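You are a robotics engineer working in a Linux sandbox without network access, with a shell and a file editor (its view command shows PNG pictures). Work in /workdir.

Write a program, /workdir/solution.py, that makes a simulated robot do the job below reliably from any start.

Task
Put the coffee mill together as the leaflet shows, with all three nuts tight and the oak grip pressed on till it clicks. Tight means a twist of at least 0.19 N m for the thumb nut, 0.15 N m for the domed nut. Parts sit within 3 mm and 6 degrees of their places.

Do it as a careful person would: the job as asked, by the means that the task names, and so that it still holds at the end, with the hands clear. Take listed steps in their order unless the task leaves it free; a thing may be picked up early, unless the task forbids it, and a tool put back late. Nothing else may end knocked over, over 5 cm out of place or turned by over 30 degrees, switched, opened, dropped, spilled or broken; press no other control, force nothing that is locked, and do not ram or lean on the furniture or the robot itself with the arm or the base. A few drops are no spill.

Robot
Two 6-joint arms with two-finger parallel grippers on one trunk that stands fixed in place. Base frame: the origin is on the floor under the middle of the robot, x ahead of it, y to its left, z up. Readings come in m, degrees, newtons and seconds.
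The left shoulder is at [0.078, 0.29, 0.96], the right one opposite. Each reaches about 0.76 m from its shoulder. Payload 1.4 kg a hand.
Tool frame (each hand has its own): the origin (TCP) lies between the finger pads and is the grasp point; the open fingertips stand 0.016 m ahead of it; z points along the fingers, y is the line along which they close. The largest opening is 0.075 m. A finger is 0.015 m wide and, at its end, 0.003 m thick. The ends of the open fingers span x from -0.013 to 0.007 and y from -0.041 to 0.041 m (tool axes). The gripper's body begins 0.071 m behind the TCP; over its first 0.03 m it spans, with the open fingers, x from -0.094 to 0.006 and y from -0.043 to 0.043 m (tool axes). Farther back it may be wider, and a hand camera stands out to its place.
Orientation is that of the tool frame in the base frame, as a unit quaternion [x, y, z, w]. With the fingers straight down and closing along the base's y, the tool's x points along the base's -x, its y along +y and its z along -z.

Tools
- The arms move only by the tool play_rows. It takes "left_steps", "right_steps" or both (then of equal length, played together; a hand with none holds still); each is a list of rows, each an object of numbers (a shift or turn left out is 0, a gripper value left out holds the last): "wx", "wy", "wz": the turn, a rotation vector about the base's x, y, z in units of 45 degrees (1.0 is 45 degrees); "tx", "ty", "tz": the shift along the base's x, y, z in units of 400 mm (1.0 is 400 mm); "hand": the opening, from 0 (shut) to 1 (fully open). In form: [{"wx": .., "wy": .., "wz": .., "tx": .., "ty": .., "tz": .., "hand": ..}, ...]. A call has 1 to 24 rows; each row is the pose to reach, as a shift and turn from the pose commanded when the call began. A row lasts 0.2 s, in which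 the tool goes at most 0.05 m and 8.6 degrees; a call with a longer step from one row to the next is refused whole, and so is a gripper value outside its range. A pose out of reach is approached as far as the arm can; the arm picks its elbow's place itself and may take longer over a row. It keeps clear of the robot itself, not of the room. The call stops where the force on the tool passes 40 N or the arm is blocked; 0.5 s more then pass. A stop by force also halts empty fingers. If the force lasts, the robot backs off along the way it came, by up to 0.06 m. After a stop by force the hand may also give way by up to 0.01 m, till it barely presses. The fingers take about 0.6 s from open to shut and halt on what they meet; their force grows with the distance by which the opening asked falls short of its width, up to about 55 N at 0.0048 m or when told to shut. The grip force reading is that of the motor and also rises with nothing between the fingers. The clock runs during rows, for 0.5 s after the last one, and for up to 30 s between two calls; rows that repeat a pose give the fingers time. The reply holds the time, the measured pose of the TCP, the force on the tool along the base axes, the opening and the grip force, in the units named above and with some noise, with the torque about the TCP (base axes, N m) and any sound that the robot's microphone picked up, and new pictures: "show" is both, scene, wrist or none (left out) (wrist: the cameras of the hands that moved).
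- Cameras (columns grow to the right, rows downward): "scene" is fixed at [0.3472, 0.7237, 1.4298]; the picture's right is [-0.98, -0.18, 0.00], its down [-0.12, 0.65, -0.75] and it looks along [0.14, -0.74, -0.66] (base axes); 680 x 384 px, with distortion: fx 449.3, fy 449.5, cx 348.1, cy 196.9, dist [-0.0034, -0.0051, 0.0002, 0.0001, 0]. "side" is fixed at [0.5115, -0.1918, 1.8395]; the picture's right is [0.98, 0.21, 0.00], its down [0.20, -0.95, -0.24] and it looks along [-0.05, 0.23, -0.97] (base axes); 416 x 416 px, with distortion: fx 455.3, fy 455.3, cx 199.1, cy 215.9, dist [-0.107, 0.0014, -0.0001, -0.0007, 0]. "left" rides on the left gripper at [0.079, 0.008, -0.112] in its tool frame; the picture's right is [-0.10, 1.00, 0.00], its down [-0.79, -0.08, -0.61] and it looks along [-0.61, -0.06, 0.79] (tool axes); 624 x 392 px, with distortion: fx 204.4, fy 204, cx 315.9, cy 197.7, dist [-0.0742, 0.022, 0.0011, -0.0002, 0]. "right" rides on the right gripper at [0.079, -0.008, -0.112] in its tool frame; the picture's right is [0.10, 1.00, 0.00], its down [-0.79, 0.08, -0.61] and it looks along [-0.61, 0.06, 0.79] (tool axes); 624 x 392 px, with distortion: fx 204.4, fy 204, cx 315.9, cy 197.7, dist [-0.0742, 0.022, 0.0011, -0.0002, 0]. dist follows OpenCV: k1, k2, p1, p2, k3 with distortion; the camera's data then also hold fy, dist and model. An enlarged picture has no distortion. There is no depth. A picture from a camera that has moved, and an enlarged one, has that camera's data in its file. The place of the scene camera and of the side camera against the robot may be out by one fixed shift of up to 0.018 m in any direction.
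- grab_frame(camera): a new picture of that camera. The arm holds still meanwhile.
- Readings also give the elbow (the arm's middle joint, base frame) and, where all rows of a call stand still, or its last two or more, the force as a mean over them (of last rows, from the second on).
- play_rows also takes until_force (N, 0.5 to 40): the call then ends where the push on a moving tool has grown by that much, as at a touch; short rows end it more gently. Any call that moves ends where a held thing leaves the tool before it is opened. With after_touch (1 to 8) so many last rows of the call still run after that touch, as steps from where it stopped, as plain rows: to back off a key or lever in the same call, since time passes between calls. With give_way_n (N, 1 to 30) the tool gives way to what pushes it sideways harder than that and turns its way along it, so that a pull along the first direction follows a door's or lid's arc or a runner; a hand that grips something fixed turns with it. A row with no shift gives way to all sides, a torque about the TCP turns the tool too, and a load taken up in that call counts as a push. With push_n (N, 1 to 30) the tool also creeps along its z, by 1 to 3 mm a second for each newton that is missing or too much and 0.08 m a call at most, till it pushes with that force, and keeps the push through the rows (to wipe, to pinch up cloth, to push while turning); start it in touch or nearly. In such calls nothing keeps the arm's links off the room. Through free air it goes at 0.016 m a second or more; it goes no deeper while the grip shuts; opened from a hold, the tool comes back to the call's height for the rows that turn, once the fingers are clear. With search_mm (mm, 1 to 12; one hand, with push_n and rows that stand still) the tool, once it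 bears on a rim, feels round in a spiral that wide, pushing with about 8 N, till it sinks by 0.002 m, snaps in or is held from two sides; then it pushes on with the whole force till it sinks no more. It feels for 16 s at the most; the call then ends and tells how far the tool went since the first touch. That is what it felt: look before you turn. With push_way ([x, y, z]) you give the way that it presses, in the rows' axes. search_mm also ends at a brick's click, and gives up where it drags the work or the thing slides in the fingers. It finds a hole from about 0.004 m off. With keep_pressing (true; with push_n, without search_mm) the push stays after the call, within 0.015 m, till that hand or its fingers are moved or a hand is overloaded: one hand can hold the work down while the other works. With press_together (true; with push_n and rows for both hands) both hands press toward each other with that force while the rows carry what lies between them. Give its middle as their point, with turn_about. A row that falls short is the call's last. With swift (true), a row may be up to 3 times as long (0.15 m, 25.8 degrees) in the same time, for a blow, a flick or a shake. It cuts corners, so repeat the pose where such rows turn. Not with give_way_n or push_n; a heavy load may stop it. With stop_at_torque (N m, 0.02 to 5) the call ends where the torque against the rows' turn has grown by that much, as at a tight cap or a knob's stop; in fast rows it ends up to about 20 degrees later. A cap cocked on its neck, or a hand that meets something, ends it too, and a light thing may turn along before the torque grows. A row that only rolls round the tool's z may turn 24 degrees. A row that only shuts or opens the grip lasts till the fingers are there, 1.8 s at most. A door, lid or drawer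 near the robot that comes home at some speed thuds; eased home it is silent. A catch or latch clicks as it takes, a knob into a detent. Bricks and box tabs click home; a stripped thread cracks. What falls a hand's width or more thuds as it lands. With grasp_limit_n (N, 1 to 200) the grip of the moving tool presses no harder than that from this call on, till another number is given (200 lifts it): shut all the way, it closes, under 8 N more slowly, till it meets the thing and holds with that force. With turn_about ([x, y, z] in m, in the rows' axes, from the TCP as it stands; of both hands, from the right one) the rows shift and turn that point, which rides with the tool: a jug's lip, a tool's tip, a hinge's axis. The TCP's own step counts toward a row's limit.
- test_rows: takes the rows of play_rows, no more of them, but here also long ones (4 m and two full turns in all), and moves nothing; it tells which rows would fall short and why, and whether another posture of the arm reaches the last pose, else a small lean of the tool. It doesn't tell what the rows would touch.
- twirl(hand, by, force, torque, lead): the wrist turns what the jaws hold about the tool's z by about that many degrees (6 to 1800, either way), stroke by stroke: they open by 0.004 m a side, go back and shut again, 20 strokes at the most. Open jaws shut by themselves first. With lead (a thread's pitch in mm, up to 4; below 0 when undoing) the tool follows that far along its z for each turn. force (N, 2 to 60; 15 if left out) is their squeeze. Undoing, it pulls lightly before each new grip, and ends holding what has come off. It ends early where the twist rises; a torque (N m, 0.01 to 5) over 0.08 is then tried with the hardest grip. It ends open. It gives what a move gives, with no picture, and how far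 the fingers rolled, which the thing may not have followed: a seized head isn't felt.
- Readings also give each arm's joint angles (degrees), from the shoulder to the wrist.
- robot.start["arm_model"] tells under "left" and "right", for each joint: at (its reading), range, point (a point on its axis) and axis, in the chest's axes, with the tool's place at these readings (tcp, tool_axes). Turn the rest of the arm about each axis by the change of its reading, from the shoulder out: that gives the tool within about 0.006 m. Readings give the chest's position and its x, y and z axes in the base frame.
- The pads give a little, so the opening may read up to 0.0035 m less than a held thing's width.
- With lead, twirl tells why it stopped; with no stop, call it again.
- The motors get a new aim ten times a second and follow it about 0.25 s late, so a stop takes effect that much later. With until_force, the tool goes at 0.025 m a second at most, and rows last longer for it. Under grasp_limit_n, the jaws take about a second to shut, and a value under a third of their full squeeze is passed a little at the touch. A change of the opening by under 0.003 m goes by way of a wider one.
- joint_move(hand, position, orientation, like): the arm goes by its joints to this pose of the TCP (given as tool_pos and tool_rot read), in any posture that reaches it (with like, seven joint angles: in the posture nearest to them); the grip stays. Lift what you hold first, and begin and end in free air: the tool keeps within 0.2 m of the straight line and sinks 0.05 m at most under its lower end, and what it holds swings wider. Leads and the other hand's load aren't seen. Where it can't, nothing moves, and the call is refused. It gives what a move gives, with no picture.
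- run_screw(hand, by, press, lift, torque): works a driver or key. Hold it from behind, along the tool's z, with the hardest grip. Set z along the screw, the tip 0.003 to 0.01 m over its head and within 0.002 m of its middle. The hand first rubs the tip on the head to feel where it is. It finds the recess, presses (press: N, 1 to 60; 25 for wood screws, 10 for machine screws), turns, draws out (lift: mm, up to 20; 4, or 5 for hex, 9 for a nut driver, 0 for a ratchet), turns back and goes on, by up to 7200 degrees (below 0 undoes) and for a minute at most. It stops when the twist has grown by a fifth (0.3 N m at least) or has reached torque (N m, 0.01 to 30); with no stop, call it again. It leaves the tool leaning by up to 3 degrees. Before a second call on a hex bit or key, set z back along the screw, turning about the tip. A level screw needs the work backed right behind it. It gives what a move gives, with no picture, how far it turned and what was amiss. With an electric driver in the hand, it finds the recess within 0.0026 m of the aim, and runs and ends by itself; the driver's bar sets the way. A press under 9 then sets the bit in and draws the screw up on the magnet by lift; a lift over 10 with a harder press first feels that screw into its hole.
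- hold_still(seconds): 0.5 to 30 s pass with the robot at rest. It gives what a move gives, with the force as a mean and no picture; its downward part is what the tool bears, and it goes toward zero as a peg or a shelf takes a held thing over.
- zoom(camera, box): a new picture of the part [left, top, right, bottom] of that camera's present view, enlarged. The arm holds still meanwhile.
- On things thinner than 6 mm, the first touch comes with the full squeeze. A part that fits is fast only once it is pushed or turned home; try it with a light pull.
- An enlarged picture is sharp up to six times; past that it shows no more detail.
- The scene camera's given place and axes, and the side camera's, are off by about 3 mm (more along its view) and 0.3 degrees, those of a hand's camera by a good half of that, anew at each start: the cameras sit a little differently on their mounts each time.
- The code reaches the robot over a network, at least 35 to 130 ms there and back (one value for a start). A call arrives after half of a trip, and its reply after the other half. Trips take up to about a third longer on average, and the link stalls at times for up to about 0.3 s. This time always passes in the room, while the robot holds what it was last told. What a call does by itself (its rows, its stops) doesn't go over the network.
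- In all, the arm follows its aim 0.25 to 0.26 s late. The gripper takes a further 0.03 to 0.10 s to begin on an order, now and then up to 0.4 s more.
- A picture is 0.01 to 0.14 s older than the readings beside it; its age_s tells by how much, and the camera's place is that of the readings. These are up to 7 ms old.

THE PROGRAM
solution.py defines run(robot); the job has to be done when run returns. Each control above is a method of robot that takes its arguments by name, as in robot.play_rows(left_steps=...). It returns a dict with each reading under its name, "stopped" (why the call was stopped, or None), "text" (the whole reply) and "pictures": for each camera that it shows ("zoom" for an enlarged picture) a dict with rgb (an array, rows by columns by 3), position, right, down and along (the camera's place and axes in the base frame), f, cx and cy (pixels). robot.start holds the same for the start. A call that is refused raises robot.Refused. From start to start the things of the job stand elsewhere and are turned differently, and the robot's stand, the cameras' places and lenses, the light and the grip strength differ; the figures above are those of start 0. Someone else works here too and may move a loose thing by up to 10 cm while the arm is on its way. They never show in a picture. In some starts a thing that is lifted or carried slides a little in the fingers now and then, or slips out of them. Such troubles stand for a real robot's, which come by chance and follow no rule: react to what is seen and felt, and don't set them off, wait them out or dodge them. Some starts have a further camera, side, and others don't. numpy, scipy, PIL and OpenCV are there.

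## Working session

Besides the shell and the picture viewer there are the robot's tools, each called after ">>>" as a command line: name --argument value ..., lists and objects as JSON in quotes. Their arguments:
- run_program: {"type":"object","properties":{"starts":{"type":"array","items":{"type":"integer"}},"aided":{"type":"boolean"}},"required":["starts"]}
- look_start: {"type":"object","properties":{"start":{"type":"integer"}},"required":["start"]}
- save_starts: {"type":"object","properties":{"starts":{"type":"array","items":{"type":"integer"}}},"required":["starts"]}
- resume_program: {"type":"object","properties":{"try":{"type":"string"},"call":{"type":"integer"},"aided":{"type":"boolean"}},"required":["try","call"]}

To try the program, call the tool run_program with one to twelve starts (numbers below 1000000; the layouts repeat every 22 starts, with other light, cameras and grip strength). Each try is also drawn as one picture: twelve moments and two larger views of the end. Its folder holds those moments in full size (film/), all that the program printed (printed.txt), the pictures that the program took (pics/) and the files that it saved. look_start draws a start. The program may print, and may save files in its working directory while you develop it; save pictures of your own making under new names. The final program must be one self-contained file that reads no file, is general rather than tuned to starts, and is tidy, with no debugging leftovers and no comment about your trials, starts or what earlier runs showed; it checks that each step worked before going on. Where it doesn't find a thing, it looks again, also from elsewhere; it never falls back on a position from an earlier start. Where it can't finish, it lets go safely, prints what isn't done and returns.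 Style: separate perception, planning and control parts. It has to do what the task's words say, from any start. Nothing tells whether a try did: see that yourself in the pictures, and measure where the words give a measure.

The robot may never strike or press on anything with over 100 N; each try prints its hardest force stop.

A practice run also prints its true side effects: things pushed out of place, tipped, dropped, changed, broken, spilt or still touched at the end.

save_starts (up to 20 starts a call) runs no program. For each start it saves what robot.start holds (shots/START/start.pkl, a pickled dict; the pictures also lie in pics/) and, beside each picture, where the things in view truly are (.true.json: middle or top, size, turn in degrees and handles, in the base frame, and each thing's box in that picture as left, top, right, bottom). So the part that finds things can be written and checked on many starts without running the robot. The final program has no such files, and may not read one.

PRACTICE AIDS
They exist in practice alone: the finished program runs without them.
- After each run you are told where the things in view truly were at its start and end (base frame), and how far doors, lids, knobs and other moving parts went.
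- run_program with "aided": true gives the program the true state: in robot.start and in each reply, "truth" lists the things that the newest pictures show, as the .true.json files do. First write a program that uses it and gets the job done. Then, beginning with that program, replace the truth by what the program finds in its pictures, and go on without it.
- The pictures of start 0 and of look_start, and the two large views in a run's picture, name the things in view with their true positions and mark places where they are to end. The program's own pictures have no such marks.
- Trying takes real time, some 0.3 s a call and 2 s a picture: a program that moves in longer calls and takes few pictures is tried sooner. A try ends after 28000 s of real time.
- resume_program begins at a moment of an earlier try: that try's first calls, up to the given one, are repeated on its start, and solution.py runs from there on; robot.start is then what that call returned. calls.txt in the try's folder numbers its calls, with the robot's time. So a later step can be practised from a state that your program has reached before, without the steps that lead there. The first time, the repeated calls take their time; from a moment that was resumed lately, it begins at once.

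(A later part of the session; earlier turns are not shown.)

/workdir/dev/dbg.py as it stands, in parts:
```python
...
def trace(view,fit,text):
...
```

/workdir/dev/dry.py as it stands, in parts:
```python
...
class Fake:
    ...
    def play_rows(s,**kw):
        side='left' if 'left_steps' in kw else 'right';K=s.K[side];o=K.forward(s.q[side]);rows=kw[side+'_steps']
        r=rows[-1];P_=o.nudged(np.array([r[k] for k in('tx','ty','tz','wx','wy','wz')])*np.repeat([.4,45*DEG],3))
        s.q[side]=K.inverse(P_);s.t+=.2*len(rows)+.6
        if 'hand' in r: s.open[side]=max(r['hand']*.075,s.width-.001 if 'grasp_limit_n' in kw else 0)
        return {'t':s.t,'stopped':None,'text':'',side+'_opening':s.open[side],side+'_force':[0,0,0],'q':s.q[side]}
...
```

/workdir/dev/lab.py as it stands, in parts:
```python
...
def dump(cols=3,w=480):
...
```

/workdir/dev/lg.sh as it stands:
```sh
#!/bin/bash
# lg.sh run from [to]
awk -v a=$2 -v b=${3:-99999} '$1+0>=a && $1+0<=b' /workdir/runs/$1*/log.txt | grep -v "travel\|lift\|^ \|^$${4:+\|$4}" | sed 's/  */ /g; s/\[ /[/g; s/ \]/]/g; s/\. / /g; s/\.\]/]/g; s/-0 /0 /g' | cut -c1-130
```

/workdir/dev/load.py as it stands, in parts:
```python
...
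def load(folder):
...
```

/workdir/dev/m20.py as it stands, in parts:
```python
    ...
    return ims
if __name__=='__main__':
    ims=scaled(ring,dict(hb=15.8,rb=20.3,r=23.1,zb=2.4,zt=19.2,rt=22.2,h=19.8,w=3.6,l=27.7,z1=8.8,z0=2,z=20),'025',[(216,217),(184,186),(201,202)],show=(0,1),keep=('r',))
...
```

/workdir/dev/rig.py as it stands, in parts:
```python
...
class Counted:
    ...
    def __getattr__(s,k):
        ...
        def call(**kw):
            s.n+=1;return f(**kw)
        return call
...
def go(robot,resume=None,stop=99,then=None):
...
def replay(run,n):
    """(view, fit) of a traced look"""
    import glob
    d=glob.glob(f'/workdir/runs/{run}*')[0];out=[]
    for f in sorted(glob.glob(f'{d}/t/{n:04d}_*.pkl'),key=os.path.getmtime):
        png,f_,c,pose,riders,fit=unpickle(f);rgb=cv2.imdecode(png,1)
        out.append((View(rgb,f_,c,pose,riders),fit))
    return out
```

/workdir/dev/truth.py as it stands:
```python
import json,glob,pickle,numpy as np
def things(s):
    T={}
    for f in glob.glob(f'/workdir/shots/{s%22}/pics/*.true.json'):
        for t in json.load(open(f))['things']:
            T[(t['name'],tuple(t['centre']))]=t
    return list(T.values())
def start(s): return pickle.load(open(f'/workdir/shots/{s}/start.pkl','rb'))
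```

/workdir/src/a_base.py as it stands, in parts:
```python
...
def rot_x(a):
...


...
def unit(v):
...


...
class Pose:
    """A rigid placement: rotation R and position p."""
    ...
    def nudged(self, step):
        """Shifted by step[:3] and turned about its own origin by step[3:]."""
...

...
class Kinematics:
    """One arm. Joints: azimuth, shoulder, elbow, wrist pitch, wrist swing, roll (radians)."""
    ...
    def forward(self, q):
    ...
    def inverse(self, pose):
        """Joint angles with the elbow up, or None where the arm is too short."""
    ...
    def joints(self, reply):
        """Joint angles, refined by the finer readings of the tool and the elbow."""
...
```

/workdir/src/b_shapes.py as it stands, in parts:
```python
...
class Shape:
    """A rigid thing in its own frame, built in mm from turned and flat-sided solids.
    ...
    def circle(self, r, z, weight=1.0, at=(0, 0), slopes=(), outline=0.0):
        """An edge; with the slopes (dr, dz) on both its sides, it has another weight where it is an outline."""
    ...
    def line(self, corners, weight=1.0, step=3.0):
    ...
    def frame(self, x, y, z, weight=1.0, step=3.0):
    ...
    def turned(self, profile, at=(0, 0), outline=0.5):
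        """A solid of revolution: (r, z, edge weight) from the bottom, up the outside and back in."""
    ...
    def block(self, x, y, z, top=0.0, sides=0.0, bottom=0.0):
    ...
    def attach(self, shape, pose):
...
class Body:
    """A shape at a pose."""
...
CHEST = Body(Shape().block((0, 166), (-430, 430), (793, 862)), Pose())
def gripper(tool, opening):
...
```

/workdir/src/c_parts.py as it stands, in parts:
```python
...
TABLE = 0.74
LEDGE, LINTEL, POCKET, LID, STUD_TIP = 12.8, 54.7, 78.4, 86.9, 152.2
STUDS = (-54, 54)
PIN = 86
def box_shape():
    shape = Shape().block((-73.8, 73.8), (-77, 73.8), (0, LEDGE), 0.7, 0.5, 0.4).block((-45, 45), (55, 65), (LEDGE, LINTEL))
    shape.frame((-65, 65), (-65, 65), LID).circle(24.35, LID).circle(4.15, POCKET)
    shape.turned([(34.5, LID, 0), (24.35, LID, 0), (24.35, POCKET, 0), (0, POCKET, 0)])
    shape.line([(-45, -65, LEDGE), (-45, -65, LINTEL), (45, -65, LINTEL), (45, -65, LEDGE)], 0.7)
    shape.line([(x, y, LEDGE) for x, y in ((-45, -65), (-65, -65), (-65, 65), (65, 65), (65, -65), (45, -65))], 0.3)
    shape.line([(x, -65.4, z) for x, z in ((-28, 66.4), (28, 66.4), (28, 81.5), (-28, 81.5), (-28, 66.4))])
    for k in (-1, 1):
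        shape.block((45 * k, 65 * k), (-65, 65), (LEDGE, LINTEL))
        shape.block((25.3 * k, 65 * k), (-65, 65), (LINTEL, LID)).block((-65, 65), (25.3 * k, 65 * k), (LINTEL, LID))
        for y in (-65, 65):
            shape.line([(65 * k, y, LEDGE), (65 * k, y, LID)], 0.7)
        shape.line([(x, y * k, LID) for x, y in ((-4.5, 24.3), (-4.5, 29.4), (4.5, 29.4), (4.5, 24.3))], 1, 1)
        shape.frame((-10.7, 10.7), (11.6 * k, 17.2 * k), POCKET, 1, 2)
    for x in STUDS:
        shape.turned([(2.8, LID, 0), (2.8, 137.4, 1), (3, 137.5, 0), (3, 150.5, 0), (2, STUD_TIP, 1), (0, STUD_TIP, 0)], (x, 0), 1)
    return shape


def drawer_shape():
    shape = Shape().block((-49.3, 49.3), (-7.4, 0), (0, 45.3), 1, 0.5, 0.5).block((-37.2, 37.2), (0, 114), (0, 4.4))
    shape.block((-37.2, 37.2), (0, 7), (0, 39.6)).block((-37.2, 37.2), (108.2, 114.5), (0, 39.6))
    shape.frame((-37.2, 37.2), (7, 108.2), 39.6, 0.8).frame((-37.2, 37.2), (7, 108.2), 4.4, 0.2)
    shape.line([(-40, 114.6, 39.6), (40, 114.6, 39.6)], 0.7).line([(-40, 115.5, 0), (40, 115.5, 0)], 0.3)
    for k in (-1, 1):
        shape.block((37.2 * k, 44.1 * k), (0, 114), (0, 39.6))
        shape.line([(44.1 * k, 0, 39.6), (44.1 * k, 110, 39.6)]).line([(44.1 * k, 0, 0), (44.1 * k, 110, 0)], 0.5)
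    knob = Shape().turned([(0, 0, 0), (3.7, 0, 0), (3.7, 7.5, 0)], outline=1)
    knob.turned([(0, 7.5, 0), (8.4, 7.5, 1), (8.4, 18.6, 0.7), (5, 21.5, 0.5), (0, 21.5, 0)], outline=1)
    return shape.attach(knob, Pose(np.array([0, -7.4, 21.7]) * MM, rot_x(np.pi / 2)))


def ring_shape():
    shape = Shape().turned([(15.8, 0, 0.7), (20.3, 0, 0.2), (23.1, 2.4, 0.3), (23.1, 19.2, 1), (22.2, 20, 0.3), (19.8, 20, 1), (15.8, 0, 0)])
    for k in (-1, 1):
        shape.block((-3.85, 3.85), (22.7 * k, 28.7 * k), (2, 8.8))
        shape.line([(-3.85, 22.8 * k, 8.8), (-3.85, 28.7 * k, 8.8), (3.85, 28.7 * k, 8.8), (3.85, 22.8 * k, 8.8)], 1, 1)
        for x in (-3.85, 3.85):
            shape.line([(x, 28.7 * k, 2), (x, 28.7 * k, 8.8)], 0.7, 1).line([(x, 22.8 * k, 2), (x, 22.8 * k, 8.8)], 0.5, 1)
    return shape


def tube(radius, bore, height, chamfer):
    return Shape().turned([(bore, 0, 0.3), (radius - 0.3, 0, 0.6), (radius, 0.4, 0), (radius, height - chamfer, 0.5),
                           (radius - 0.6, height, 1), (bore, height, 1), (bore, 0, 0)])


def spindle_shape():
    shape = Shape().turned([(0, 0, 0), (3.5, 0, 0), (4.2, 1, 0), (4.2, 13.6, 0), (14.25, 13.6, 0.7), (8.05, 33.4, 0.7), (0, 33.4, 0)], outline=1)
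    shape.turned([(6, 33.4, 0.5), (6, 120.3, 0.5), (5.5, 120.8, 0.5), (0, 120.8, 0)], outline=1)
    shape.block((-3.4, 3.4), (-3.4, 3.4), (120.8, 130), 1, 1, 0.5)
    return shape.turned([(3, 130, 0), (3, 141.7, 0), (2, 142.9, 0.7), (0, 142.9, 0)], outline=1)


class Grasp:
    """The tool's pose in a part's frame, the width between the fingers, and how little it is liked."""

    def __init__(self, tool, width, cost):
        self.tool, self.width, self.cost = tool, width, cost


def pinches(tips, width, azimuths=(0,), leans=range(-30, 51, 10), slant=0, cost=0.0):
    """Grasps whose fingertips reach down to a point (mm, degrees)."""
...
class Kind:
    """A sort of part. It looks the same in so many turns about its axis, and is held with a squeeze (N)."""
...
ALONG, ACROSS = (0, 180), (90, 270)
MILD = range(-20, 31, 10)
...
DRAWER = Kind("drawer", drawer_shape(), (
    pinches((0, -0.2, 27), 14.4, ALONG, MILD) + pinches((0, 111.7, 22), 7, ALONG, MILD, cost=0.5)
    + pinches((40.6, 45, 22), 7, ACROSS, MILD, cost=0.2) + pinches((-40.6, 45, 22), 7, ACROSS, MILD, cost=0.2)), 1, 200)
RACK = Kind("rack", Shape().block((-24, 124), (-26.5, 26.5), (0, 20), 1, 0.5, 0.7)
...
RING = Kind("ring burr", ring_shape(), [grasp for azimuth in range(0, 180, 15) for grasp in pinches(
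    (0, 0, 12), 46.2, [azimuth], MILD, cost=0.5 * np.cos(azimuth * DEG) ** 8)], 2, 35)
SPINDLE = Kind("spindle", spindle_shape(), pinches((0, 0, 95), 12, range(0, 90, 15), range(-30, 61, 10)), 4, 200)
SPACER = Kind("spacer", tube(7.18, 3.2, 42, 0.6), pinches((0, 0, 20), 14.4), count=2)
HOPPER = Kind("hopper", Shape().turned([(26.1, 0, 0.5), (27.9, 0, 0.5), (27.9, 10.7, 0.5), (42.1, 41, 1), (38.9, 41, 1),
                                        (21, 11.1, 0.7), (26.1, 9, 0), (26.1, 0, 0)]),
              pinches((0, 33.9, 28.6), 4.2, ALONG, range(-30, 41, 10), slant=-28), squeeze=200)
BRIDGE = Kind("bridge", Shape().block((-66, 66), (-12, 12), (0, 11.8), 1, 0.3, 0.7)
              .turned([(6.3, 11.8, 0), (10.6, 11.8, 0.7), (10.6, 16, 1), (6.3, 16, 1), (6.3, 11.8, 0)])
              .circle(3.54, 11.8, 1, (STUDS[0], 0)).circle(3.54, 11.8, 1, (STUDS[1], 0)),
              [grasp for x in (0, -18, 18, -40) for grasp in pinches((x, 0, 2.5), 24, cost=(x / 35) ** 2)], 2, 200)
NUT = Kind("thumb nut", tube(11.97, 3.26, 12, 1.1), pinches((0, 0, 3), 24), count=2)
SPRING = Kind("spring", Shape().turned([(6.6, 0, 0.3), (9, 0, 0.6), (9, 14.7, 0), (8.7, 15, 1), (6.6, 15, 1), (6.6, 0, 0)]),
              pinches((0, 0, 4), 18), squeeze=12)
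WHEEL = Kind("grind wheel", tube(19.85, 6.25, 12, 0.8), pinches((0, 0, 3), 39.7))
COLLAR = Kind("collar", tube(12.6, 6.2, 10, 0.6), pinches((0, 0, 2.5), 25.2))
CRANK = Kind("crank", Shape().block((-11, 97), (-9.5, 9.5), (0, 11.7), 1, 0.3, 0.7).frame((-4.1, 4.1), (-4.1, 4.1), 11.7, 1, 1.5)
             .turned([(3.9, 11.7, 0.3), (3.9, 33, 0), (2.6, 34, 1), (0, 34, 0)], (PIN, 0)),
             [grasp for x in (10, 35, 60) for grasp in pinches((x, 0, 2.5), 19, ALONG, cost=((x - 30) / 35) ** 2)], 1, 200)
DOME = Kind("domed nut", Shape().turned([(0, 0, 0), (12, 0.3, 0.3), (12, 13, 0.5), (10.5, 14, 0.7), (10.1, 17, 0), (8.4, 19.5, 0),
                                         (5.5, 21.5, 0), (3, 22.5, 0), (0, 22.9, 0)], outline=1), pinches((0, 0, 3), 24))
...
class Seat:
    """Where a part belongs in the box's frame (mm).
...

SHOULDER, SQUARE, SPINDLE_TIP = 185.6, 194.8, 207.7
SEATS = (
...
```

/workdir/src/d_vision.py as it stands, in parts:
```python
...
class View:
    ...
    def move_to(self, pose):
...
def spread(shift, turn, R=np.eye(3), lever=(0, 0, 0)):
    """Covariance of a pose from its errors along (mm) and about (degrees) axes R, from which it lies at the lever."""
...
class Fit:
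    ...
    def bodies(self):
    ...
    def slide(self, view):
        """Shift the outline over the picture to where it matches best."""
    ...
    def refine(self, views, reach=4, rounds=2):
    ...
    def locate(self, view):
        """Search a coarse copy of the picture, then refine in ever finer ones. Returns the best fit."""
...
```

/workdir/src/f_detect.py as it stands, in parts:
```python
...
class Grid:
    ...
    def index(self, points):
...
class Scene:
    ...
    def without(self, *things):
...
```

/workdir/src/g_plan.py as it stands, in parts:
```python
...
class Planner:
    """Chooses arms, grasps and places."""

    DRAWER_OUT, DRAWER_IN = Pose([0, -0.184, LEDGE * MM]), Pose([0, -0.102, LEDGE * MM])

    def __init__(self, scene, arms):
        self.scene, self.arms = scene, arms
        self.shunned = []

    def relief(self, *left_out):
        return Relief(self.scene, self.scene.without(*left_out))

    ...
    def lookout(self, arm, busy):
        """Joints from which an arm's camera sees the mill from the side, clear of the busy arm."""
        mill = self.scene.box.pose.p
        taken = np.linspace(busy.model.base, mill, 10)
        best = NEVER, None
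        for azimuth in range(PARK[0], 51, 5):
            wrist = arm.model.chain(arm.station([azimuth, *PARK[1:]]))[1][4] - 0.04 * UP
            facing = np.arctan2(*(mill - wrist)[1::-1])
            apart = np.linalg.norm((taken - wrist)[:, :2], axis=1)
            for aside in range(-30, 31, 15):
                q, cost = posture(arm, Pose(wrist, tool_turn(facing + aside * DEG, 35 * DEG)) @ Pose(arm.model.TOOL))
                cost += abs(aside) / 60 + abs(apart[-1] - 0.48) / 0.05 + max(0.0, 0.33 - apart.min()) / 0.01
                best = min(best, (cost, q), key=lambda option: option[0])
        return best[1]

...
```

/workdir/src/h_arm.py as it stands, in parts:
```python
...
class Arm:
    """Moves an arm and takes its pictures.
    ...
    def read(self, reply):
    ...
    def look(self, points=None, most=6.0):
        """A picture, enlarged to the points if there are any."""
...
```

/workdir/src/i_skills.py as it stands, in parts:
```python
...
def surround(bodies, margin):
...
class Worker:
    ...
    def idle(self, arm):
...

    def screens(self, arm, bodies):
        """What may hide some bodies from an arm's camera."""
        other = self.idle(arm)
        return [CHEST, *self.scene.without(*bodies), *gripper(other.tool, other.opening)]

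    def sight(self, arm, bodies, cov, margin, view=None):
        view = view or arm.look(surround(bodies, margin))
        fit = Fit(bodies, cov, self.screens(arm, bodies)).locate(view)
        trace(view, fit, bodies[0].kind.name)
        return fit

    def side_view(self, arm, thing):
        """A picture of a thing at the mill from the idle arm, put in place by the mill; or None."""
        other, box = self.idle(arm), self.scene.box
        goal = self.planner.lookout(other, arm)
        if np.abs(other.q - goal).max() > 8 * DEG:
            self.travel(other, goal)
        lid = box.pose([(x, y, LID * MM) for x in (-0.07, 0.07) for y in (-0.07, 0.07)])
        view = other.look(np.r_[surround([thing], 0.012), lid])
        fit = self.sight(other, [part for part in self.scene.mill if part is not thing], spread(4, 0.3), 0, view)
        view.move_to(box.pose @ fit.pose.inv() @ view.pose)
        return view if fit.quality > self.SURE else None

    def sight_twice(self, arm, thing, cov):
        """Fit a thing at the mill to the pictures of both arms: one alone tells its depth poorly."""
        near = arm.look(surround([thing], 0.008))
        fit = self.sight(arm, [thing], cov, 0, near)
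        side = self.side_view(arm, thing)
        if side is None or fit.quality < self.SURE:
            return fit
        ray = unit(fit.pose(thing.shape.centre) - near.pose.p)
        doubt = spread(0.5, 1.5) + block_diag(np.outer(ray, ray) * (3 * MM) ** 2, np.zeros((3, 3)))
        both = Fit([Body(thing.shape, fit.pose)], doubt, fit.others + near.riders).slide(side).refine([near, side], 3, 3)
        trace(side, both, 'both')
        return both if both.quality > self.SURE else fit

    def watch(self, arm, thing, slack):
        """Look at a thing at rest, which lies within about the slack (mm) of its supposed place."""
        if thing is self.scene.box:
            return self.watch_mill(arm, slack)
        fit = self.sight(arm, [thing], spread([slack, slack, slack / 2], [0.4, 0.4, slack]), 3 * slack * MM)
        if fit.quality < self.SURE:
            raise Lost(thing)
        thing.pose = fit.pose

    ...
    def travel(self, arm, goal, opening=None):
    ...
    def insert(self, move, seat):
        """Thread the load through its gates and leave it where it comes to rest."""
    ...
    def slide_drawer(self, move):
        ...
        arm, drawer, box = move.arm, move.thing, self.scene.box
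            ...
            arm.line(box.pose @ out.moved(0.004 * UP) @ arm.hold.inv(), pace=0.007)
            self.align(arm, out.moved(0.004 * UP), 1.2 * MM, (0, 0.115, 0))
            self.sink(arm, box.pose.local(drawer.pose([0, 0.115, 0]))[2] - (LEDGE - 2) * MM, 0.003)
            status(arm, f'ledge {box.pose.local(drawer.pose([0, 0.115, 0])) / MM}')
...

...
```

View /workdir/dev/v.png

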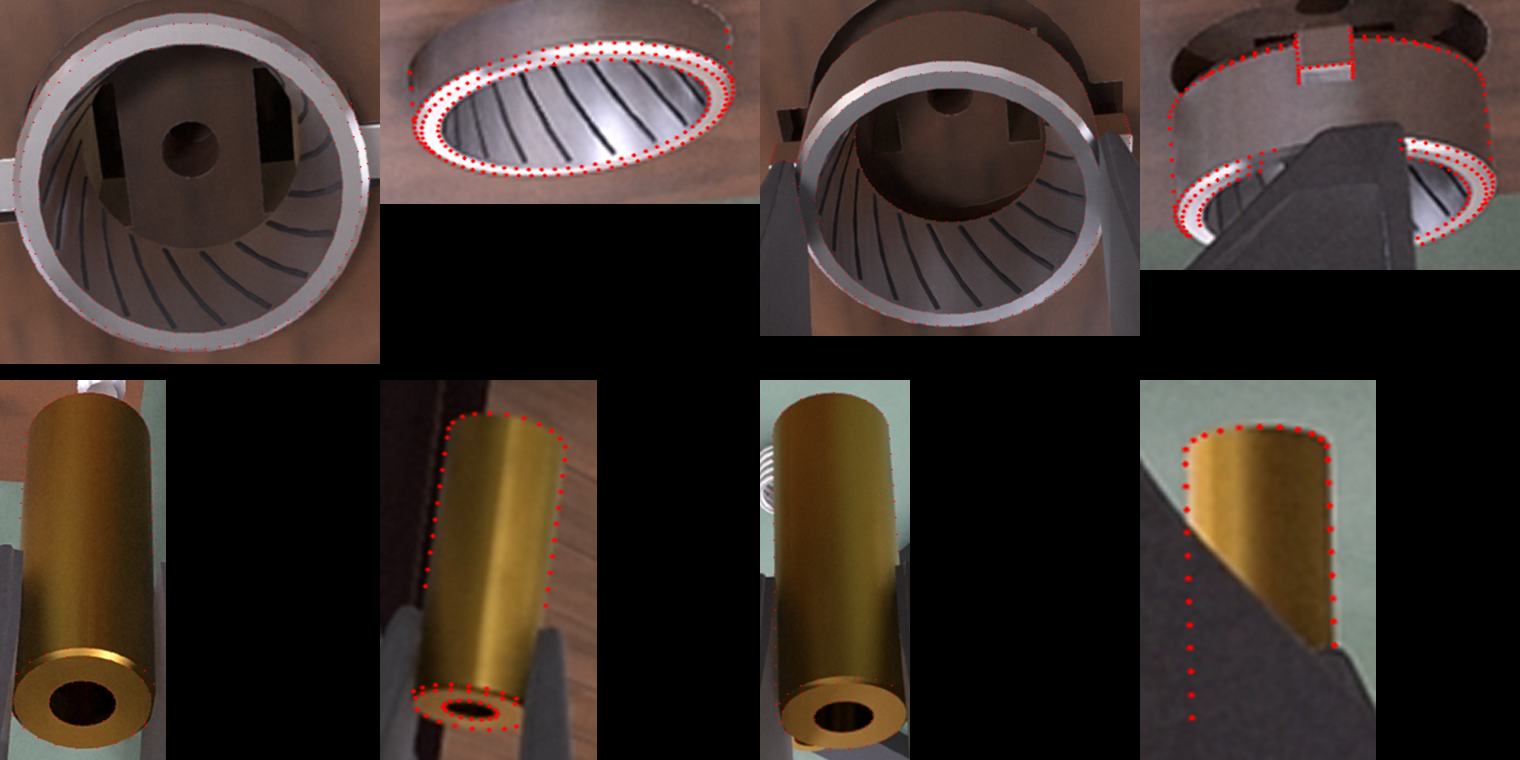

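```bash
cd /workdir; cat > dev/ed.py <<'E'
def sub(f,a,b,n=1):
    f='/workdir/'+f;s=open(f).read();assert s.count(a)>=1,(f,a);open(f,'w').write(s.replace(a,b) if n==0 else s.replace(a,b,n))
def cut(f,a,b,new):
    f='/workdir/'+f;s=open(f).read();i=s.index(a);j=s.index(b,i+1) if b else len(s);open(f,'w').write(s[:i]+new+s[j:])
E
python - <<'E'
import sys;sys.path.insert(0,'/workdir/dev')
from ed import *
f='src/c_parts.py'
sub(f,'12.8, 54.7, 78.4, 86.9, 152.2','13.4, 55.3, 78.2, 87.5, 152.8')
sub(f,'((-28, 66.4), (28, 66.4), (28, 81.5), (-28, 81.5), (-28, 66.4))','((-28, 67), (28, 67), (28, 82.1), (-28, 82.1), (-28, 67))')
sub(f,'(2.8, 137.4, 1), (3, 137.5, 0), (3, 150.5, 0)','(2.8, 138, 1), (3, 138.1, 0), (3, 151.1, 0)')
sub(f,'.circle(4.15, POCKET)','.circle(4.15, POCKET + 0.7)');sub(f,'(11.6 * k, 17.2 * k), POCKET, 1, 2)','(11.6 * k, 17.2 * k), POCKET + 0.7, 1, 2)')
cut(f,'def drawer_shape','def tube','''def drawer_shape():
    shape = Shape().block((-50, 50), (-7.5, 0), (0, 46), 1, 0.5, 0.5).block((-37.7, 37.7), (0, 115.6), (0, 4.5))
    shape.block((-37.7, 37.7), (0, 7.1), (0, 40.1)).block((-37.7, 37.7), (109.7, 116.1), (0, 40.1))
    shape.frame((-37.7, 37.7), (7.1, 109.7), 40.1, 0.8).frame((-37.7, 37.7), (7.1, 109.7), 4.5, 0.2)
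    shape.line([(-40, 116.2, 40.1), (40, 116.2, 40.1)], 0.7).line([(-40, 117.1, 0), (40, 117.1, 0)], 0.3)
    for k in (-1, 1):
        shape.block((37.7 * k, 44.7 * k), (0, 115.6), (0, 40.1))
        shape.line([(44.7 * k, 0, 40.1), (44.7 * k, 111, 40.1)]).line([(44.7 * k, 0, 0), (44.7 * k, 111, 0)], 0.5)
    knob = Shape().turned([(0, 0, 0), (3.75, 0, 0), (3.75, 7.6, 0)], outline=1)
    knob.turned([(0, 7.6, 0), (8.5, 7.6, 1), (8.5, 18.9, 0.7), (5, 21.8, 0.5), (0, 21.8, 0)], outline=1)
    return shape.attach(knob, Pose(np.array([0, -7.5, 22]) * MM, rot_x(np.pi / 2)))


def ring_shape():
    shape = Shape().turned([(15.95, 0, 0.7), (21.1, 0, 0.2), (24.03, 1.95, 0.3), (24.03, 19.1, 1), (23, 20.1, 0.4),
                            (20.42, 20.1, 1), (15.95, 0, 0)])
    for k in (-1, 1):
        shape.block((-3.95, 3.95), (23.6 * k, 28.7 * k), (2, 8.4))
        shape.line([(x, y * k, 8.4) for x, y in ((-3.95, 23.7), (-3.95, 28.7), (3.95, 28.7), (3.95, 23.7))], 1, 1)
        for x in (-3.95, 3.95):
            shape.line([(x, 28.7 * k, 2), (x, 28.7 * k, 8.4)], 0.7, 1).line([(x, 23.7 * k, 2), (x, 23.7 * k, 8.4)], 0.5, 1)
    return shape


''')
cut(f,'def spindle_shape','class Grasp','''def spindle_shape():
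    shape = Shape().turned([(0, 0, 0), (2.5, 0, 0), (4.05, 2, 0), (4.05, 15.8, 0), (14.35, 15.8, 0.7), (8.05, 35.6, 0.7), (0, 35.6, 0)], outline=1)
    shape.turned([(6, 35.6, 0.5), (6, 122.2, 0.5), (5.5, 122.7, 0.5), (0, 122.7, 0)], outline=1)
    shape.block((-3.4, 3.4), (-3.4, 3.4), (122.7, 132.2), 1, 1, 0.5)
    return shape.turned([(2.95, 132.2, 0), (2.95, 143.8, 0), (2, 145, 0.7), (0, 145, 0)], outline=1)


''')
sub(f,'pinches((0, -0.2, 27), 14.4, ALONG, MILD) + pinches((0, 111.7, 22), 7, ALONG, MILD, cost=0.5)','pinches((0, -0.2, 27), 14.6, ALONG, MILD) + pinches((0, 113, 22), 7, ALONG, MILD, cost=0.5)')
sub(f,'40.6, 45','41.2, 45',0)
sub(f,'(0, 0, 12), 46.2,','(0, 0, 12), 47,')
sub(f,'pinches((0, 0, 95), 12,','pinches((0, 0, 97), 12,')
sub(f,'tube(7.18, 3.2, 42, 0.6), pinches((0, 0, 20), 14.4)','tube(7.45, 3.3, 42.2, 0.5), pinches((0, 0, 20), 15)')
cut(f,'HOPPER = Kind','BRIDGE = ','''HOPPER = Kind("hopper", Shape().turned([(25.8, 0, 0.5), (28.9, 0, 0.5), (28.9, 10.7, 0.5), (43.05, 41, 1), (39.72, 41, 1),
                                        (21.4, 10.6, 0.7), (25.8, 9, 0), (25.8, 0, 0)]),
              pinches((0, 34.8, 28.6), 4.5, ALONG, range(-30, 41, 10), slant=-28), squeeze=200)
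''')
sub(f,'tube(11.97, 3.26, 12, 1.1), pinches((0, 0, 3), 24)','tube(12.45, 3.39, 12.2, 1.1), pinches((0, 0, 3), 24.5)')
sub(f,'tube(19.85, 6.25, 12, 0.8), pinches((0, 0, 3), 39.7)','tube(20.8, 6.55, 12.2, 0.8), pinches((0, 0, 3), 41)')
sub(f,'tube(12.6, 6.2, 10, 0.6), pinches((0, 0, 2.5), 25.2)','tube(13, 6.4, 10.1, 0.6), pinches((0, 0, 2.5), 25.5)')
cut(f,'DOME = Kind','KINDS = ','''DOME = Kind("domed nut", Shape().turned([(0, 0, 0), (12.45, 0.3, 0.3), (12.45, 13.2, 0.5), (10.9, 14.2, 0.7), (10.5, 17.2, 0), (8.7, 19.7, 0),
                                         (5.7, 21.7, 0), (3, 22.7, 0), (0, 23.1, 0)], outline=1), pinches((0, 0, 3), 24.5))
GRIP = Kind("oak grip", Shape().turned([(0, 0, 0), (10.4, 0, 0.7), (12, 8.3, 0), (13.5, 16.6, 0), (13.45, 24.2, 1), (13.5, 30.2, 0),
                                        (10.8, 35.7, 0), (0, 36.5, 0)], outline=1), pinches((0, 0, 14), 26.6), squeeze=200)
''')
cut(f,'SHOULDER, SQUARE','','''SHOULDER, SQUARE, SPINDLE_TIP = 184.9, 194.4, 207.2
SEATS = (
    Seat(DRAWER, (0, -65, LEDGE)),
    Seat(RING, (0, 0, POCKET), [LID], play=0.7),
    Seat(SPINDLE, (0, 0, 62.2), [POCKET], over=98.3),
    *(Seat(SPACER, (x, 0, LID), [STUD_TIP]) for x in STUDS),
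    Seat(HOPPER, (0, 0, LID), [98.3], over=SPINDLE_TIP, play=1.0),
    Seat(BRIDGE, (0, 0, 129.6), [SHOULDER, STUD_TIP], over=SPINDLE_TIP),
    *(Seat(NUT, (x, 0, 141.5), [STUD_TIP], rest=147.5) for x in STUDS),
    Seat(SPRING, (0, 0, 145.5), [SHOULDER], over=SPINDLE_TIP),
    Seat(WHEEL, (0, 0, 161.5), [SHOULDER], over=SPINDLE_TIP),
    Seat(COLLAR, (0, 0, 173.5), [SHOULDER], over=SPINDLE_TIP),
    Seat(CRANK, (0, 0, SHOULDER), [SPINDLE_TIP, SQUARE]),
    Seat(DOME, (0, 0, 196.8), [SPINDLE_TIP], rest=202),
    Seat(GRIP, (PIN, 0, 196.8), [219], rest=203),
)
''')
f='src/i_skills.py'
cut(f,'    def screens(','    def watch(','''    def sight(self, arm, bodies, cov, margin, view=None):
        view = view or arm.look(surround(bodies, margin))
        fit = Fit(bodies, cov, [CHEST, *self.scene.without(*bodies)]).locate(view)
        trace(view, fit, bodies[0].kind.name)
        return fit

    def side_view(self, arm, thing):
        """A picture of a thing at the mill from the idle arm, put in place by the mill; or None."""
        other, box = self.idle(arm), self.scene.box
        goal = self.planner.lookout(other, arm)
        if np.abs(other.q - goal).max() > 8 * DEG:
            self.travel(other, goal, Arm.WIDEST)
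        lid = box.pose([(x, y, LID * MM) for x in (-0.07, 0.07) for y in (-0.07, 0.07)])
        view = other.look(np.r_[surround([thing], 0.012), lid])
        view.riders += gripper(arm.tool, arm.opening)
        fit = self.sight(other, [part for part in self.scene.mill if part is not thing], spread(4, 0.3), 0, view)
        view.move_to(box.pose @ fit.pose.inv() @ view.pose)
        return view if fit.quality > self.SURE else None

    def sight_twice(self, arm, thing, cov):
        """Fit a thing at the mill to the pictures of both arms: one alone tells its depth poorly."""
        near = arm.look(surround([thing], 0.008))
        fit = self.sight(arm, [thing], cov, 0, near)
        side = self.side_view(arm, thing)
        if side is None or fit.quality < self.SURE:
            return fit
        ray = unit(fit.pose(thing.shape.centre) - near.pose.p)
        doubt = spread(0.5, 1.5) + block_diag(np.outer(ray, ray) * (3 * MM) ** 2, np.zeros((3, 3)))
        both = Fit([Body(thing.shape, fit.pose)], doubt, fit.others).slide(side).refine([near, side], 3, 3)
        trace(side, both, 'both')
        return both if both.quality > self.SURE else fit

''')
sub('src/g_plan.py','aside * DEG, 35 * DEG','aside * DEG, 48 * DEG')
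sub('src/i_skills.py','(0, 0.115, 0)','(0, 0.116, 0)');sub('src/i_skills.py','[0, 0.115, 0]','[0, 0.116, 0]',0)
sub('src/g_plan.py','Pose([0, -0.184, LEDGE','Pose([0, -0.1855, LEDGE')
sub('dev/rig.py','''            s.n+=1;return f(**kw)''','''            s.n+=1;r=f(**kw)
            if k=='play_rows':
                with open('plays.pkl','ab') as o: pickle.dump((s.n,kw,{a:b for a,b in r.items() if a!='pictures'}),o)
            return r''')
E
python dev/dry.py 20 2>&1 | tail -2; cat > solution.py <<'E'
import sys; sys.path[:0]=['/workdir/dev','/workdir/src']
from rig import *
def run(robot):
    go(robot,('025_start20',388),stop=11)
E
```

```text
cpu 6 sim 0
```

>>> resume_program --try "025_start20" --call 388

```text
start 20: the program ran to its end; ended at 556 s after 104 calls; force stops 0; side effects: none; picture: runs/026_start20/film.png
truly, at the start (base frame, m): mill box middle [0.423, 0.115, 0.816], turned 133.0 degrees; grounds drawer middle [0.219, 0.134, 0.763], turned -50.0 degrees; ring burr middle [0.291, 0.419, 0.75], turned -33.0 degrees; burr spindle middle [0.65, 0.047, 0.82], turned -60.0 degrees; copper hopper middle [0.398, 0.303, 0.76], turned 36.0 degrees; iron bridge middle [0.589, -0.122, 0.748], turned 6.0 degrees; coil spring middle [0.473, -0.04, 0.748], turned 107.0 degrees; grind wheel middle [0.436, -0.14, 0.746], turned -122.0 degrees; nylon collar middle [0.579, 0.134, 0.745], turned -78.0 degrees; iron crank middle [0.529, 0.002, 0.757], turned -72.0 degrees; long brass spacer middle [0.416, -0.066, 0.761], turned -115.0 degrees; long brass spacer middle [0.478, -0.165, 0.761], turned -149.0 degrees; domed nut middle [0.5, -0.214, 0.751], turned 127.0 degrees; oak grip middle [0.499, 0.245, 0.758], turned 123.0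 degrees; thumb nut middle [0.287, 0.056, 0.746], turned 80.0 degrees; thumb nut middle [0.342, -0.07, 0.746], turned -106.0 degrees
truly, at the end (base frame, m): mill box middle [0.28, 0.086, 0.816], turned 178.0 degrees; grounds drawer middle [0.281, 0.105, 0.777], turned 178.0 degrees; ring burr middle [0.28, 0.084, 0.828], turned -3.0 degrees; burr spindle middle [0.281, 0.084, 0.874], turned -92.0 degrees; copper hopper middle [0.28, 0.084, 0.848], turned 13.0 degrees; iron bridge middle [0.281, 0.084, 0.878], turned -2.0 degrees; coil spring middle [0.473, -0.04, 0.748], turned 107.0 degrees; grind wheel middle [0.436, -0.14, 0.746], turned -122.0 degrees; nylon collar middle [0.579, 0.134, 0.745], turned -78.0 degrees; iron crank middle [0.529, 0.002, 0.757], turned -72.0 degrees; long brass spacer middle [0.334, 0.082, 0.849], turned -106.0 degrees; long brass spacer middle [0.226, 0.086, 0.849], turned -78.0 degrees; domed nut middle [0.5, -0.214, 0.751], turned 127.0 degrees; oak grip middle [0.499, 0.245, 0.758], turned 123.0 degrees; thumb nut middle [0.226, 0.086, 0.894], turned 103.0 degrees; thumb nut middle [0.334, 0.082, 0.894], turned -106.0 degrees
```

```bash
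cd /workdir; dev/lg.sh 026 171 900 'see box\|off \|grip:'
```

```text
388 MOVE bridge True 2.31 right [0.59 -0.12 0.74] lean 30.03
391 see bridge q0.86 n173 d [3.2 0.5 0.5 0 -0.3 0]
393 see bridge q0.83 n151 d [0.2 -1.1 0 0 0.2 -0]
397 grip: t450 short [-0.2 -1 0.1 -0.2 0.2 -0.1] F [0 0 2] open 23.6 
399 see bridge q0.85 n147 d [0 -1.1 0.5 -0.2 -0.2 -0.1]
402 see bridge q0.91 n147 d [0.1 0 0 -0.1 0 -0]
404 see both q0.61 n293 d [-0.5 -0.3 1.2 0.3 0 -0]
406 miss [-2.28 2.05 -0.62 0.35 0.47 0.44]
408 miss [-0.52 -0.35 0.93 -0.08 -0.28 -0.17]
410 miss [0.71 3.11 -0.96 -0.25 -0.32 0.3]
412 miss [0.03 1.27 -1.09 -0.38 -0.24 0.07]
414 miss [-0.24 0.73 -1.32 -0.57 -0.21 0.23]
416 miss [-1.79 -1.85 -1.72 -1.1 -0.02 0.15]
418 gate -8.5 at [-0.34 0.48]: t472 short [-0.2 -0.1 0.5 -0.2 0 0.1] F [0 0 -2] open 23.6 
420 miss [-0.87 1.13 -1.36 -0.83 -0.12 0.56]
422 miss [-1.39 0.49 -0.74 -1.18 0.01 0.19]
424 miss [0 0.33 -0.31 -1.17 -0.47 -0.08]
426 miss [-0.13 0.37 1.28 -0.3 -0.44 0.08]
427 gate -7.2 at [-1 1.14]: t480 short [-0.8 0.8 -0.8 0 0 0.1] F [-1 0 -2] open 23.6 
428 home -0.1: t482 short [-1.1 0.4 -2.9 -0.1 0.1 0.1] F [0 0 -1] open 23.6 
432 see bridge q0.89 n140 d [0.6 0.2 -1.1 0.5 0.4 -0]
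433 see both q0.79 n319 d [0.4 -0.1 -0.2 -0.7 -0.3 -0]
433 SEATED bridge [-1 -0.08 -1.35 0.27 -0.1 -0.08]
433 CHECKPOINT 433 done 9 cpu 3
433 MOVE thumb nut True 0.08 left [0.34 -0.07 0.74] lean 10.27
436 see thumb nut q0.59 n81 d [2 -3.3 -3 0.2 0.2 0]
438 see thumb nut q0.55 n80 d [1.8 0.8 -0.4 -0.3 -0.2 0]
442 grip: t501 short [0 1.1 -1.2 0 -0.2 -0] F [0 0 -2] open 23.6 
444 see thumb nut q0.71 n68 d [1.7 0.5 -2 1.1 0.5 0.1]
447 see thumb nut q0.72 n68 d [0 0 0 0 -0.1 -0]
449 see both q0.56 n79 d [-2.2 2.1 2.7 1.9 0.1 0]
452 miss [1.5 0.28 1.15 0.3 0.06 -0.16]
454 miss [1.38 -0.15 0.98 0.24 0.35 0.15]
456 miss [-0.71 0.94 1.05 0.47 0.67 -0.07]
458 miss [1.07 -0.99 1.43 0.01 0.34 -0.12]
460 gate -6.1 at [-0.43 -1.52]: t519 short [-1.7 -1 -1.9 -0.2 0.4 -0.1] F [0 0 2] open 23.2 
461 home -0.8: t520 short [-1.5 -0.8 -2.2 -0.1 0.4 -0.1] F [0 0 1] open 23.2 
465 see thumb nut q0.68 n80 d [2.3 -0.7 -4.4 0.5 0.7 -0]
466 see both q0.65 n144 d [-2.1 1.3 2.7 -1.7 -0.6 0]
466 SEATED thumb nut [-0.22 -0.59 4.33 1.19 -0.13 0]
466 CHECKPOINT 466 done 10 cpu 5
466 MOVE thumb nut True 0.97 left [0.32 -0.03 0.74] lean 0.84
469 see thumb nut q0.52 n79 d [-1.2 -2.6 -0.5 0.1 -0.4 -0]
471 see thumb nut q0.49 n77 d [0 -0.2 -0.7 0.1 0.1 0]
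473 grip: t536 short [-1.5 -0.8 0.2 0 0 -0] F [1 1 0] open 24.4 
475 see thumb nut q0.59 n74 d [-1.3 -1.2 -1.5 0.6 -1.2 -0]
478 see thumb nut q0.62 n75 d [-0.2 -0.5 -0.8 -0.3 0.3 0]
480 see both q0.56 n122 d [0.1 2.4 4.5 -1.2 0.4 0]
483 miss [0.53 0.39 0.86 0.07 -0.3 -0.07]
485 miss [-0.39 0.1 0.78 -0.04 -0.17 0.15]
486 gate -7.0 at [-0.62 0.1]: t552 short [-0.2 0.1 -1 0 0 -0] F [-1 0 3] open 24.0 
487 home -1.5: t553 short [-0.2 0 -1.5 0.1 0 -0] F [-1 0 1] open 24.0 
491 see thumb nut q0.67 n80 d [0 -1.5 -5.6 -2.2 0.6 -0.1]
492 see both q0.69 n144 d [0.2 1.9 4.1 0.4 -0.2 0]
492 SEATED thumb nut [-0.2 -0.36 4.46 1.87 -0.25 -0.08]
492 CHECKPOINT 492 done 11 cpu 7
```

```bash
cd /workdir; python dev/dry.py 20 2>&1 | tail -12; cat > solution.py <<'E'
def run(robot):
    print(robot.start['text'][:900]); print(robot.start['stopped'])
E
```

```text
  File "/workdir/dev/dry.py", line 36, in <module>
    try: job.run()
         ~~~~~~~^^
  File "/workdir/src/j_job.py", line 66, in run
    step()
    ~~~~^^
  File "/workdir/src/j_job.py", line 41, in make_room
    log('CLEAR', thing.kind.name, move.cost, move.arm.side, move.end.p)
                                             ^^^^^^^^^^^^^
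AttributeError: 'NoneType' object has no attribute 'side'

cpu 6 sim 0
```

>>> resume_program --try "025_start20" --call 398

```text
start 20: the program ran to its end; ended at 452 s after 0 calls; force stops 0; side effects: mill bridge is still touched; picture: runs/027_start20/film.png
truly, at the start (base frame, m): mill box middle [0.423, 0.115, 0.816], turned 133.0 degrees; grounds drawer middle [0.219, 0.134, 0.763], turned -50.0 degrees; ring burr middle [0.291, 0.419, 0.75], turned -33.0 degrees; burr spindle middle [0.65, 0.047, 0.82], turned -60.0 degrees; copper hopper middle [0.398, 0.303, 0.76], turned 36.0 degrees; iron bridge middle [0.589, -0.122, 0.748], turned 6.0 degrees; coil spring middle [0.473, -0.04, 0.748], turned 107.0 degrees; grind wheel middle [0.436, -0.14, 0.746], turned -122.0 degrees; nylon collar middle [0.579, 0.134, 0.745], turned -78.0 degrees; iron crank middle [0.529, 0.002, 0.757], turned -72.0 degrees; long brass spacer middle [0.416, -0.066, 0.761], turned -115.0 degrees; long brass spacer middle [0.478, -0.165, 0.761], turned -149.0 degrees; domed nut middle [0.5, -0.214, 0.751], turned 127.0 degrees; oak grip middle [0.499, 0.245, 0.758], turned 123.0 degrees; thumb nut middle [0.287, 0.056, 0.746], turned 80.0 degrees; thumb nut middle [0.342, -0.07, 0.746], turned -106.0 degrees
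truly, at the end (base frame, m): mill box middle [0.28, 0.086, 0.816], turned 178.0 degrees; grounds drawer middle [0.28, 0.105, 0.777], turned 178.0 degrees; ring burr middle [0.28, 0.085, 0.828], turned -3.0 degrees; burr spindle middle [0.281, 0.084, 0.874], turned -92.0 degrees; copper hopper middle [0.28, 0.084, 0.848], turned 13.0 degrees; iron bridge middle [0.594, -0.121, 0.95], turned 6.0 degrees; coil spring middle [0.473, -0.04, 0.748], turned 107.0 degrees; grind wheel middle [0.436, -0.14, 0.746], turned -122.0 degrees; nylon collar middle [0.579, 0.134, 0.745], turned -78.0 degrees; iron crank middle [0.529, 0.002, 0.757], turned -72.0 degrees; long brass spacer middle [0.334, 0.082, 0.849], turned -106.0 degrees; long brass spacer middle [0.226, 0.086, 0.849], turned -78.0 degrees; domed nut middle [0.5, -0.214, 0.751], turned 127.0 degrees; oak grip middle [0.499, 0.245, 0.758], turned 123.0 degrees; thumb nut middle [0.313, -0.026, 0.746], turned 60.0 degrees; thumb nut middle [0.342, -0.07, 0.746], turned -106.0 degrees
t: 451.6
left_tool_pos: [0.2651, 0.4438, 1.0725]
left_tool_rot: [-0.297, 0.946, 0.036, 0.127]
left_force: [0.6, 0.3, -1.2]
left_ft_torque: [0.0, 0.04, 0.02]
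left_opening: 0.0124
left_grip_force: 0.0
left_joint angles: [-35.4, -5.3, 0.0, 87.4, 82.7, 89.4, -0.5]
left_elbow: [0.0559, 0.297, 1.2229]
right_tool_pos: [0.5819, -0.1307, 0.939]
right_tool_rot: [-0.083, 0.973, 0.014, 0.214]
right_force: [1.3, 0.2, -3.4]
right_ft_torque: [0.0, -0.02, -0.02]
right_opening: 0.0236
right_grip_force: 60.1
right_joint angles: [18.6, 62.9, 0.0, 18.5, 74.0, 94.2, 7.9]
right_elbow: [0.302, -0.219, 1.08]
right hand out of reach, approached as far as the arm can: row 7 (row 7: the arm can't take that pose from this posture; short by 0.029 m and 2.0 degrees)
right joints allow a turn about the tool's z of: [110.0, -130.0]
chest position: [-0.0001, -0.0001, 0.9601]
chest axes: [[1.0, 0.0, 0.0], [0.0, 1.0, 0.0]
None
```

```bash
cd /workdir; cat > dev/fr2.py <<'E'
from rig import *
import glob
def plays(run):
    f=open(glob.glob(f'/workdir/runs/{run}*')[0]+'/plays.pkl','rb');out=[]
    try:
        while 1: out.append(pickle.load(f))
    except EOFError: return out
if __name__=='__main__':
    st=truth.start(20);K={s:Kinematics(s,st) for s in SIDES};cmd={};last={}
    for n,kw,r in plays(sys.argv[1]):
        s='left' if 'left_steps' in kw else 'right';k=K[s];q=k.joints(r);row=kw[s+'_steps'][-1]
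        if s not in cmd: cmd[s]=q;last[s]=q;continue
        c=k.inverse(k.forward(cmd[s]).nudged(np.array([row[x] for x in('tx','ty','tz','wx','wy','wz')])*np.repeat([.4,45*DEG],3)))
        if int(sys.argv[2])<=n<=int(sys.argv[3]): print(n,s[0],'dcmd',np.clip((c-cmd[s])/DEG,-9,9),'dq',np.clip((q-last[s])/DEG,-9,9),'lag',(q-c)/DEG)
        cmd[s]=c;last[s]=q
E
python dev/fr2.py 026 400 427 | sed 's/  */ /g'; python dev/fr2.py 026 445 460 | sed 's/  */ /g'
```

```text
400 r dcmd [ 9. -9. -6.68 9. 9. 9. ] dq [ 9. -9. -7.64 9. 9. 9. ] lag [-0.34 2.15 -0.19 0.57 -0.71 -0.18]
403 l dcmd [-9. 3.94 7.57 2.17 9. 9. ] dq [-9. 3.7 6.9 2.59 9. 9. ] lag [ 0.89 -0.23 -0.67 0.42 0.02 0.48]
405 r dcmd [-0.27 -2.33 6.25 -3.45 -1.72 1.85] dq [-0.12 -2.54 6.64 -3.62 -0.78 2.01] lag [-0.19 1.95 0.2 0.39 0.23 -0.02]
407 r dcmd [-0.09 0.5 -0.32 -0.26 -0.97 -0.7 ] dq [-0.15 0.02 0.23 -0.6 -1. -0.59] lag [-0.24 1.46 0.76 0.05 0.2 0.09]
409 r dcmd [ 0.32 -1.48 7.93 -6.39 0.81 0.79] dq [ 0.15 -1.45 8.05 -6.56 0.1 0.5 ] lag [-0.42 1.49 0.88 -0.12 -0.5 -0.2 ]
411 r dcmd [-0.28 0.63 -0.31 -0.74 -0.72 -0.63] dq [-0.1 0.11 -0.09 -0.37 -0.12 -0.22] lag [-0.24 0.97 1.09 0.26 0.1 0.2 ]
413 r dcmd [-0.1 0.11 -0.08 -0.26 -0.09 0.21] dq [-0.03 0.02 -0.03 -0.1 0.03 0.12] lag [-0.17 0.88 1.14 0.42 0.22 0.11]
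415 r dcmd [-0.03 0.02 -0.02 -0.16 -0.1 -0.28] dq [-0.04 -0.06 0.02 -0.66 -0.1 -0.11] lag [-0.18 0.8 1.19 -0.09 0.22 0.27]
417 r dcmd [-0.04 -0.06 -0.01 0.86 -0.21 -0.05] dq [ 0.01 0.09 -0.09 0.74 -0.11 0.01] lag [-0.13 0.95 1.11 -0.2 0.32 0.33]
418 r dcmd [ 0.03 0.63 3.13 -3.05 0.31 0.3 ] dq [-0.05 -0.06 2.93 -3. -0.12 0.09] lag [-0.21 0.25 0.91 -0.15 -0.1 0.13]
419 r dcmd [ 0.58 0.6 3.93 -4.27 0.87 0.26] dq [ 0.4 0.62 3.47 -3.77 0.42 0.3 ] lag [-0.39 0.27 0.45 0.35 -0.55 0.17]
421 r dcmd [-0.25 -0.74 -0.36 -0.17 -0.92 -0.93] dq [-0.1 -0.03 0.16 -0.47 -0.08 -0.47] lag [-0.24 0.97 0.96 0.05 0.29 0.63]
423 r dcmd [-0.1 -0.04 0.15 0.2 -0.46 -0.07] dq [-0.09 0.03 0.02 0.06 -0.47 -0.22] lag [-0.23 1.04 0.83 -0.08 0.29 0.48]
425 r dcmd [ 0.57 1.71 -1.84 1.64 1.48 0.66] dq [ 0.39 1.01 -1.25 1.21 0.63 0.37] lag [-0.42 0.33 1.42 -0.51 -0.56 0.2 ]
427 r dcmd [-0.24 0.14 2.79 -2.4 -0.22 -0.17] dq [-0.13 0.14 1.84 -2.03 -0. -0.08] lag [-0.31 0.33 0.47 -0.14 -0.34 0.29]
445 l dcmd [ 9. -9. 9. 8.52 3.63 9. ] dq [ 9. -9. 9. 9. 3.3 9. ] lag [-0.3 -0.3 0.98 -0.07 -0.76 -0.12]
448 r dcmd [ 9. 2.91 7.62 -0.42 -9. -9. ] dq [ 9. 2.93 6.96 -0.27 -9. -9. ] lag [-0.33 0.16 0.09 -1.37 0.13 1.3 ]
450 l dcmd [ 0.37 2.67 0.91 -2.85 1.21 0.17] dq [ 0.31 1.67 0.12 -2.53 0.96 0.11] lag [-0.36 -1.3 0.2 0.25 -1.01 -0.18]
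451 l dcmd [ 0.04 0.14 1.66 -1.44 0.26 0.05] dq [ 0.13 0.22 1.85 -1.6 0.51 0.03] lag [-0.27 -1.22 0.39 0.09 -0.77 -0.21]
453 l dcmd [-0.21 -0.59 -0.26 -0.23 -0.73 0.17] dq [-0.03 -0.04 0.03 -0.08 -0.16 0.38] lag [-0.09 -0.67 0.68 0.24 -0.2 0. ]
455 l dcmd [-0.03 -0.04 0.04 -0.19 -0.18 -0.46] dq [-0.16 -0.06 0.04 -0.5 -0.15 -0.28] lag [-0.22 -0.68 0.68 -0.07 -0.18 0.18]
457 l dcmd [-0.16 -0.05 0.04 0.55 -0.04 0.44] dq [-0.03 -0.02 0.06 0.49 -0.14 0.08] lag [-0.09 -0.65 0.71 -0.13 -0.28 -0.17]
459 l dcmd [-0.03 -0.02 0.07 -0.62 0.49 0.11] dq [-0. 0.01 -0.02 -0.02 0.22 0.21] lag [-0.06 -0.62 0.62 0.47 -0.55 -0.07]
460 l dcmd [-0.01 1.06 2.01 -2.07 -0.15 -0.18] dq [ 0.1 0.28 1.42 -1.9 -0.34 0.08] lag [ 0.05 -1.4 0.03 0.63 -0.74 0.19]
```

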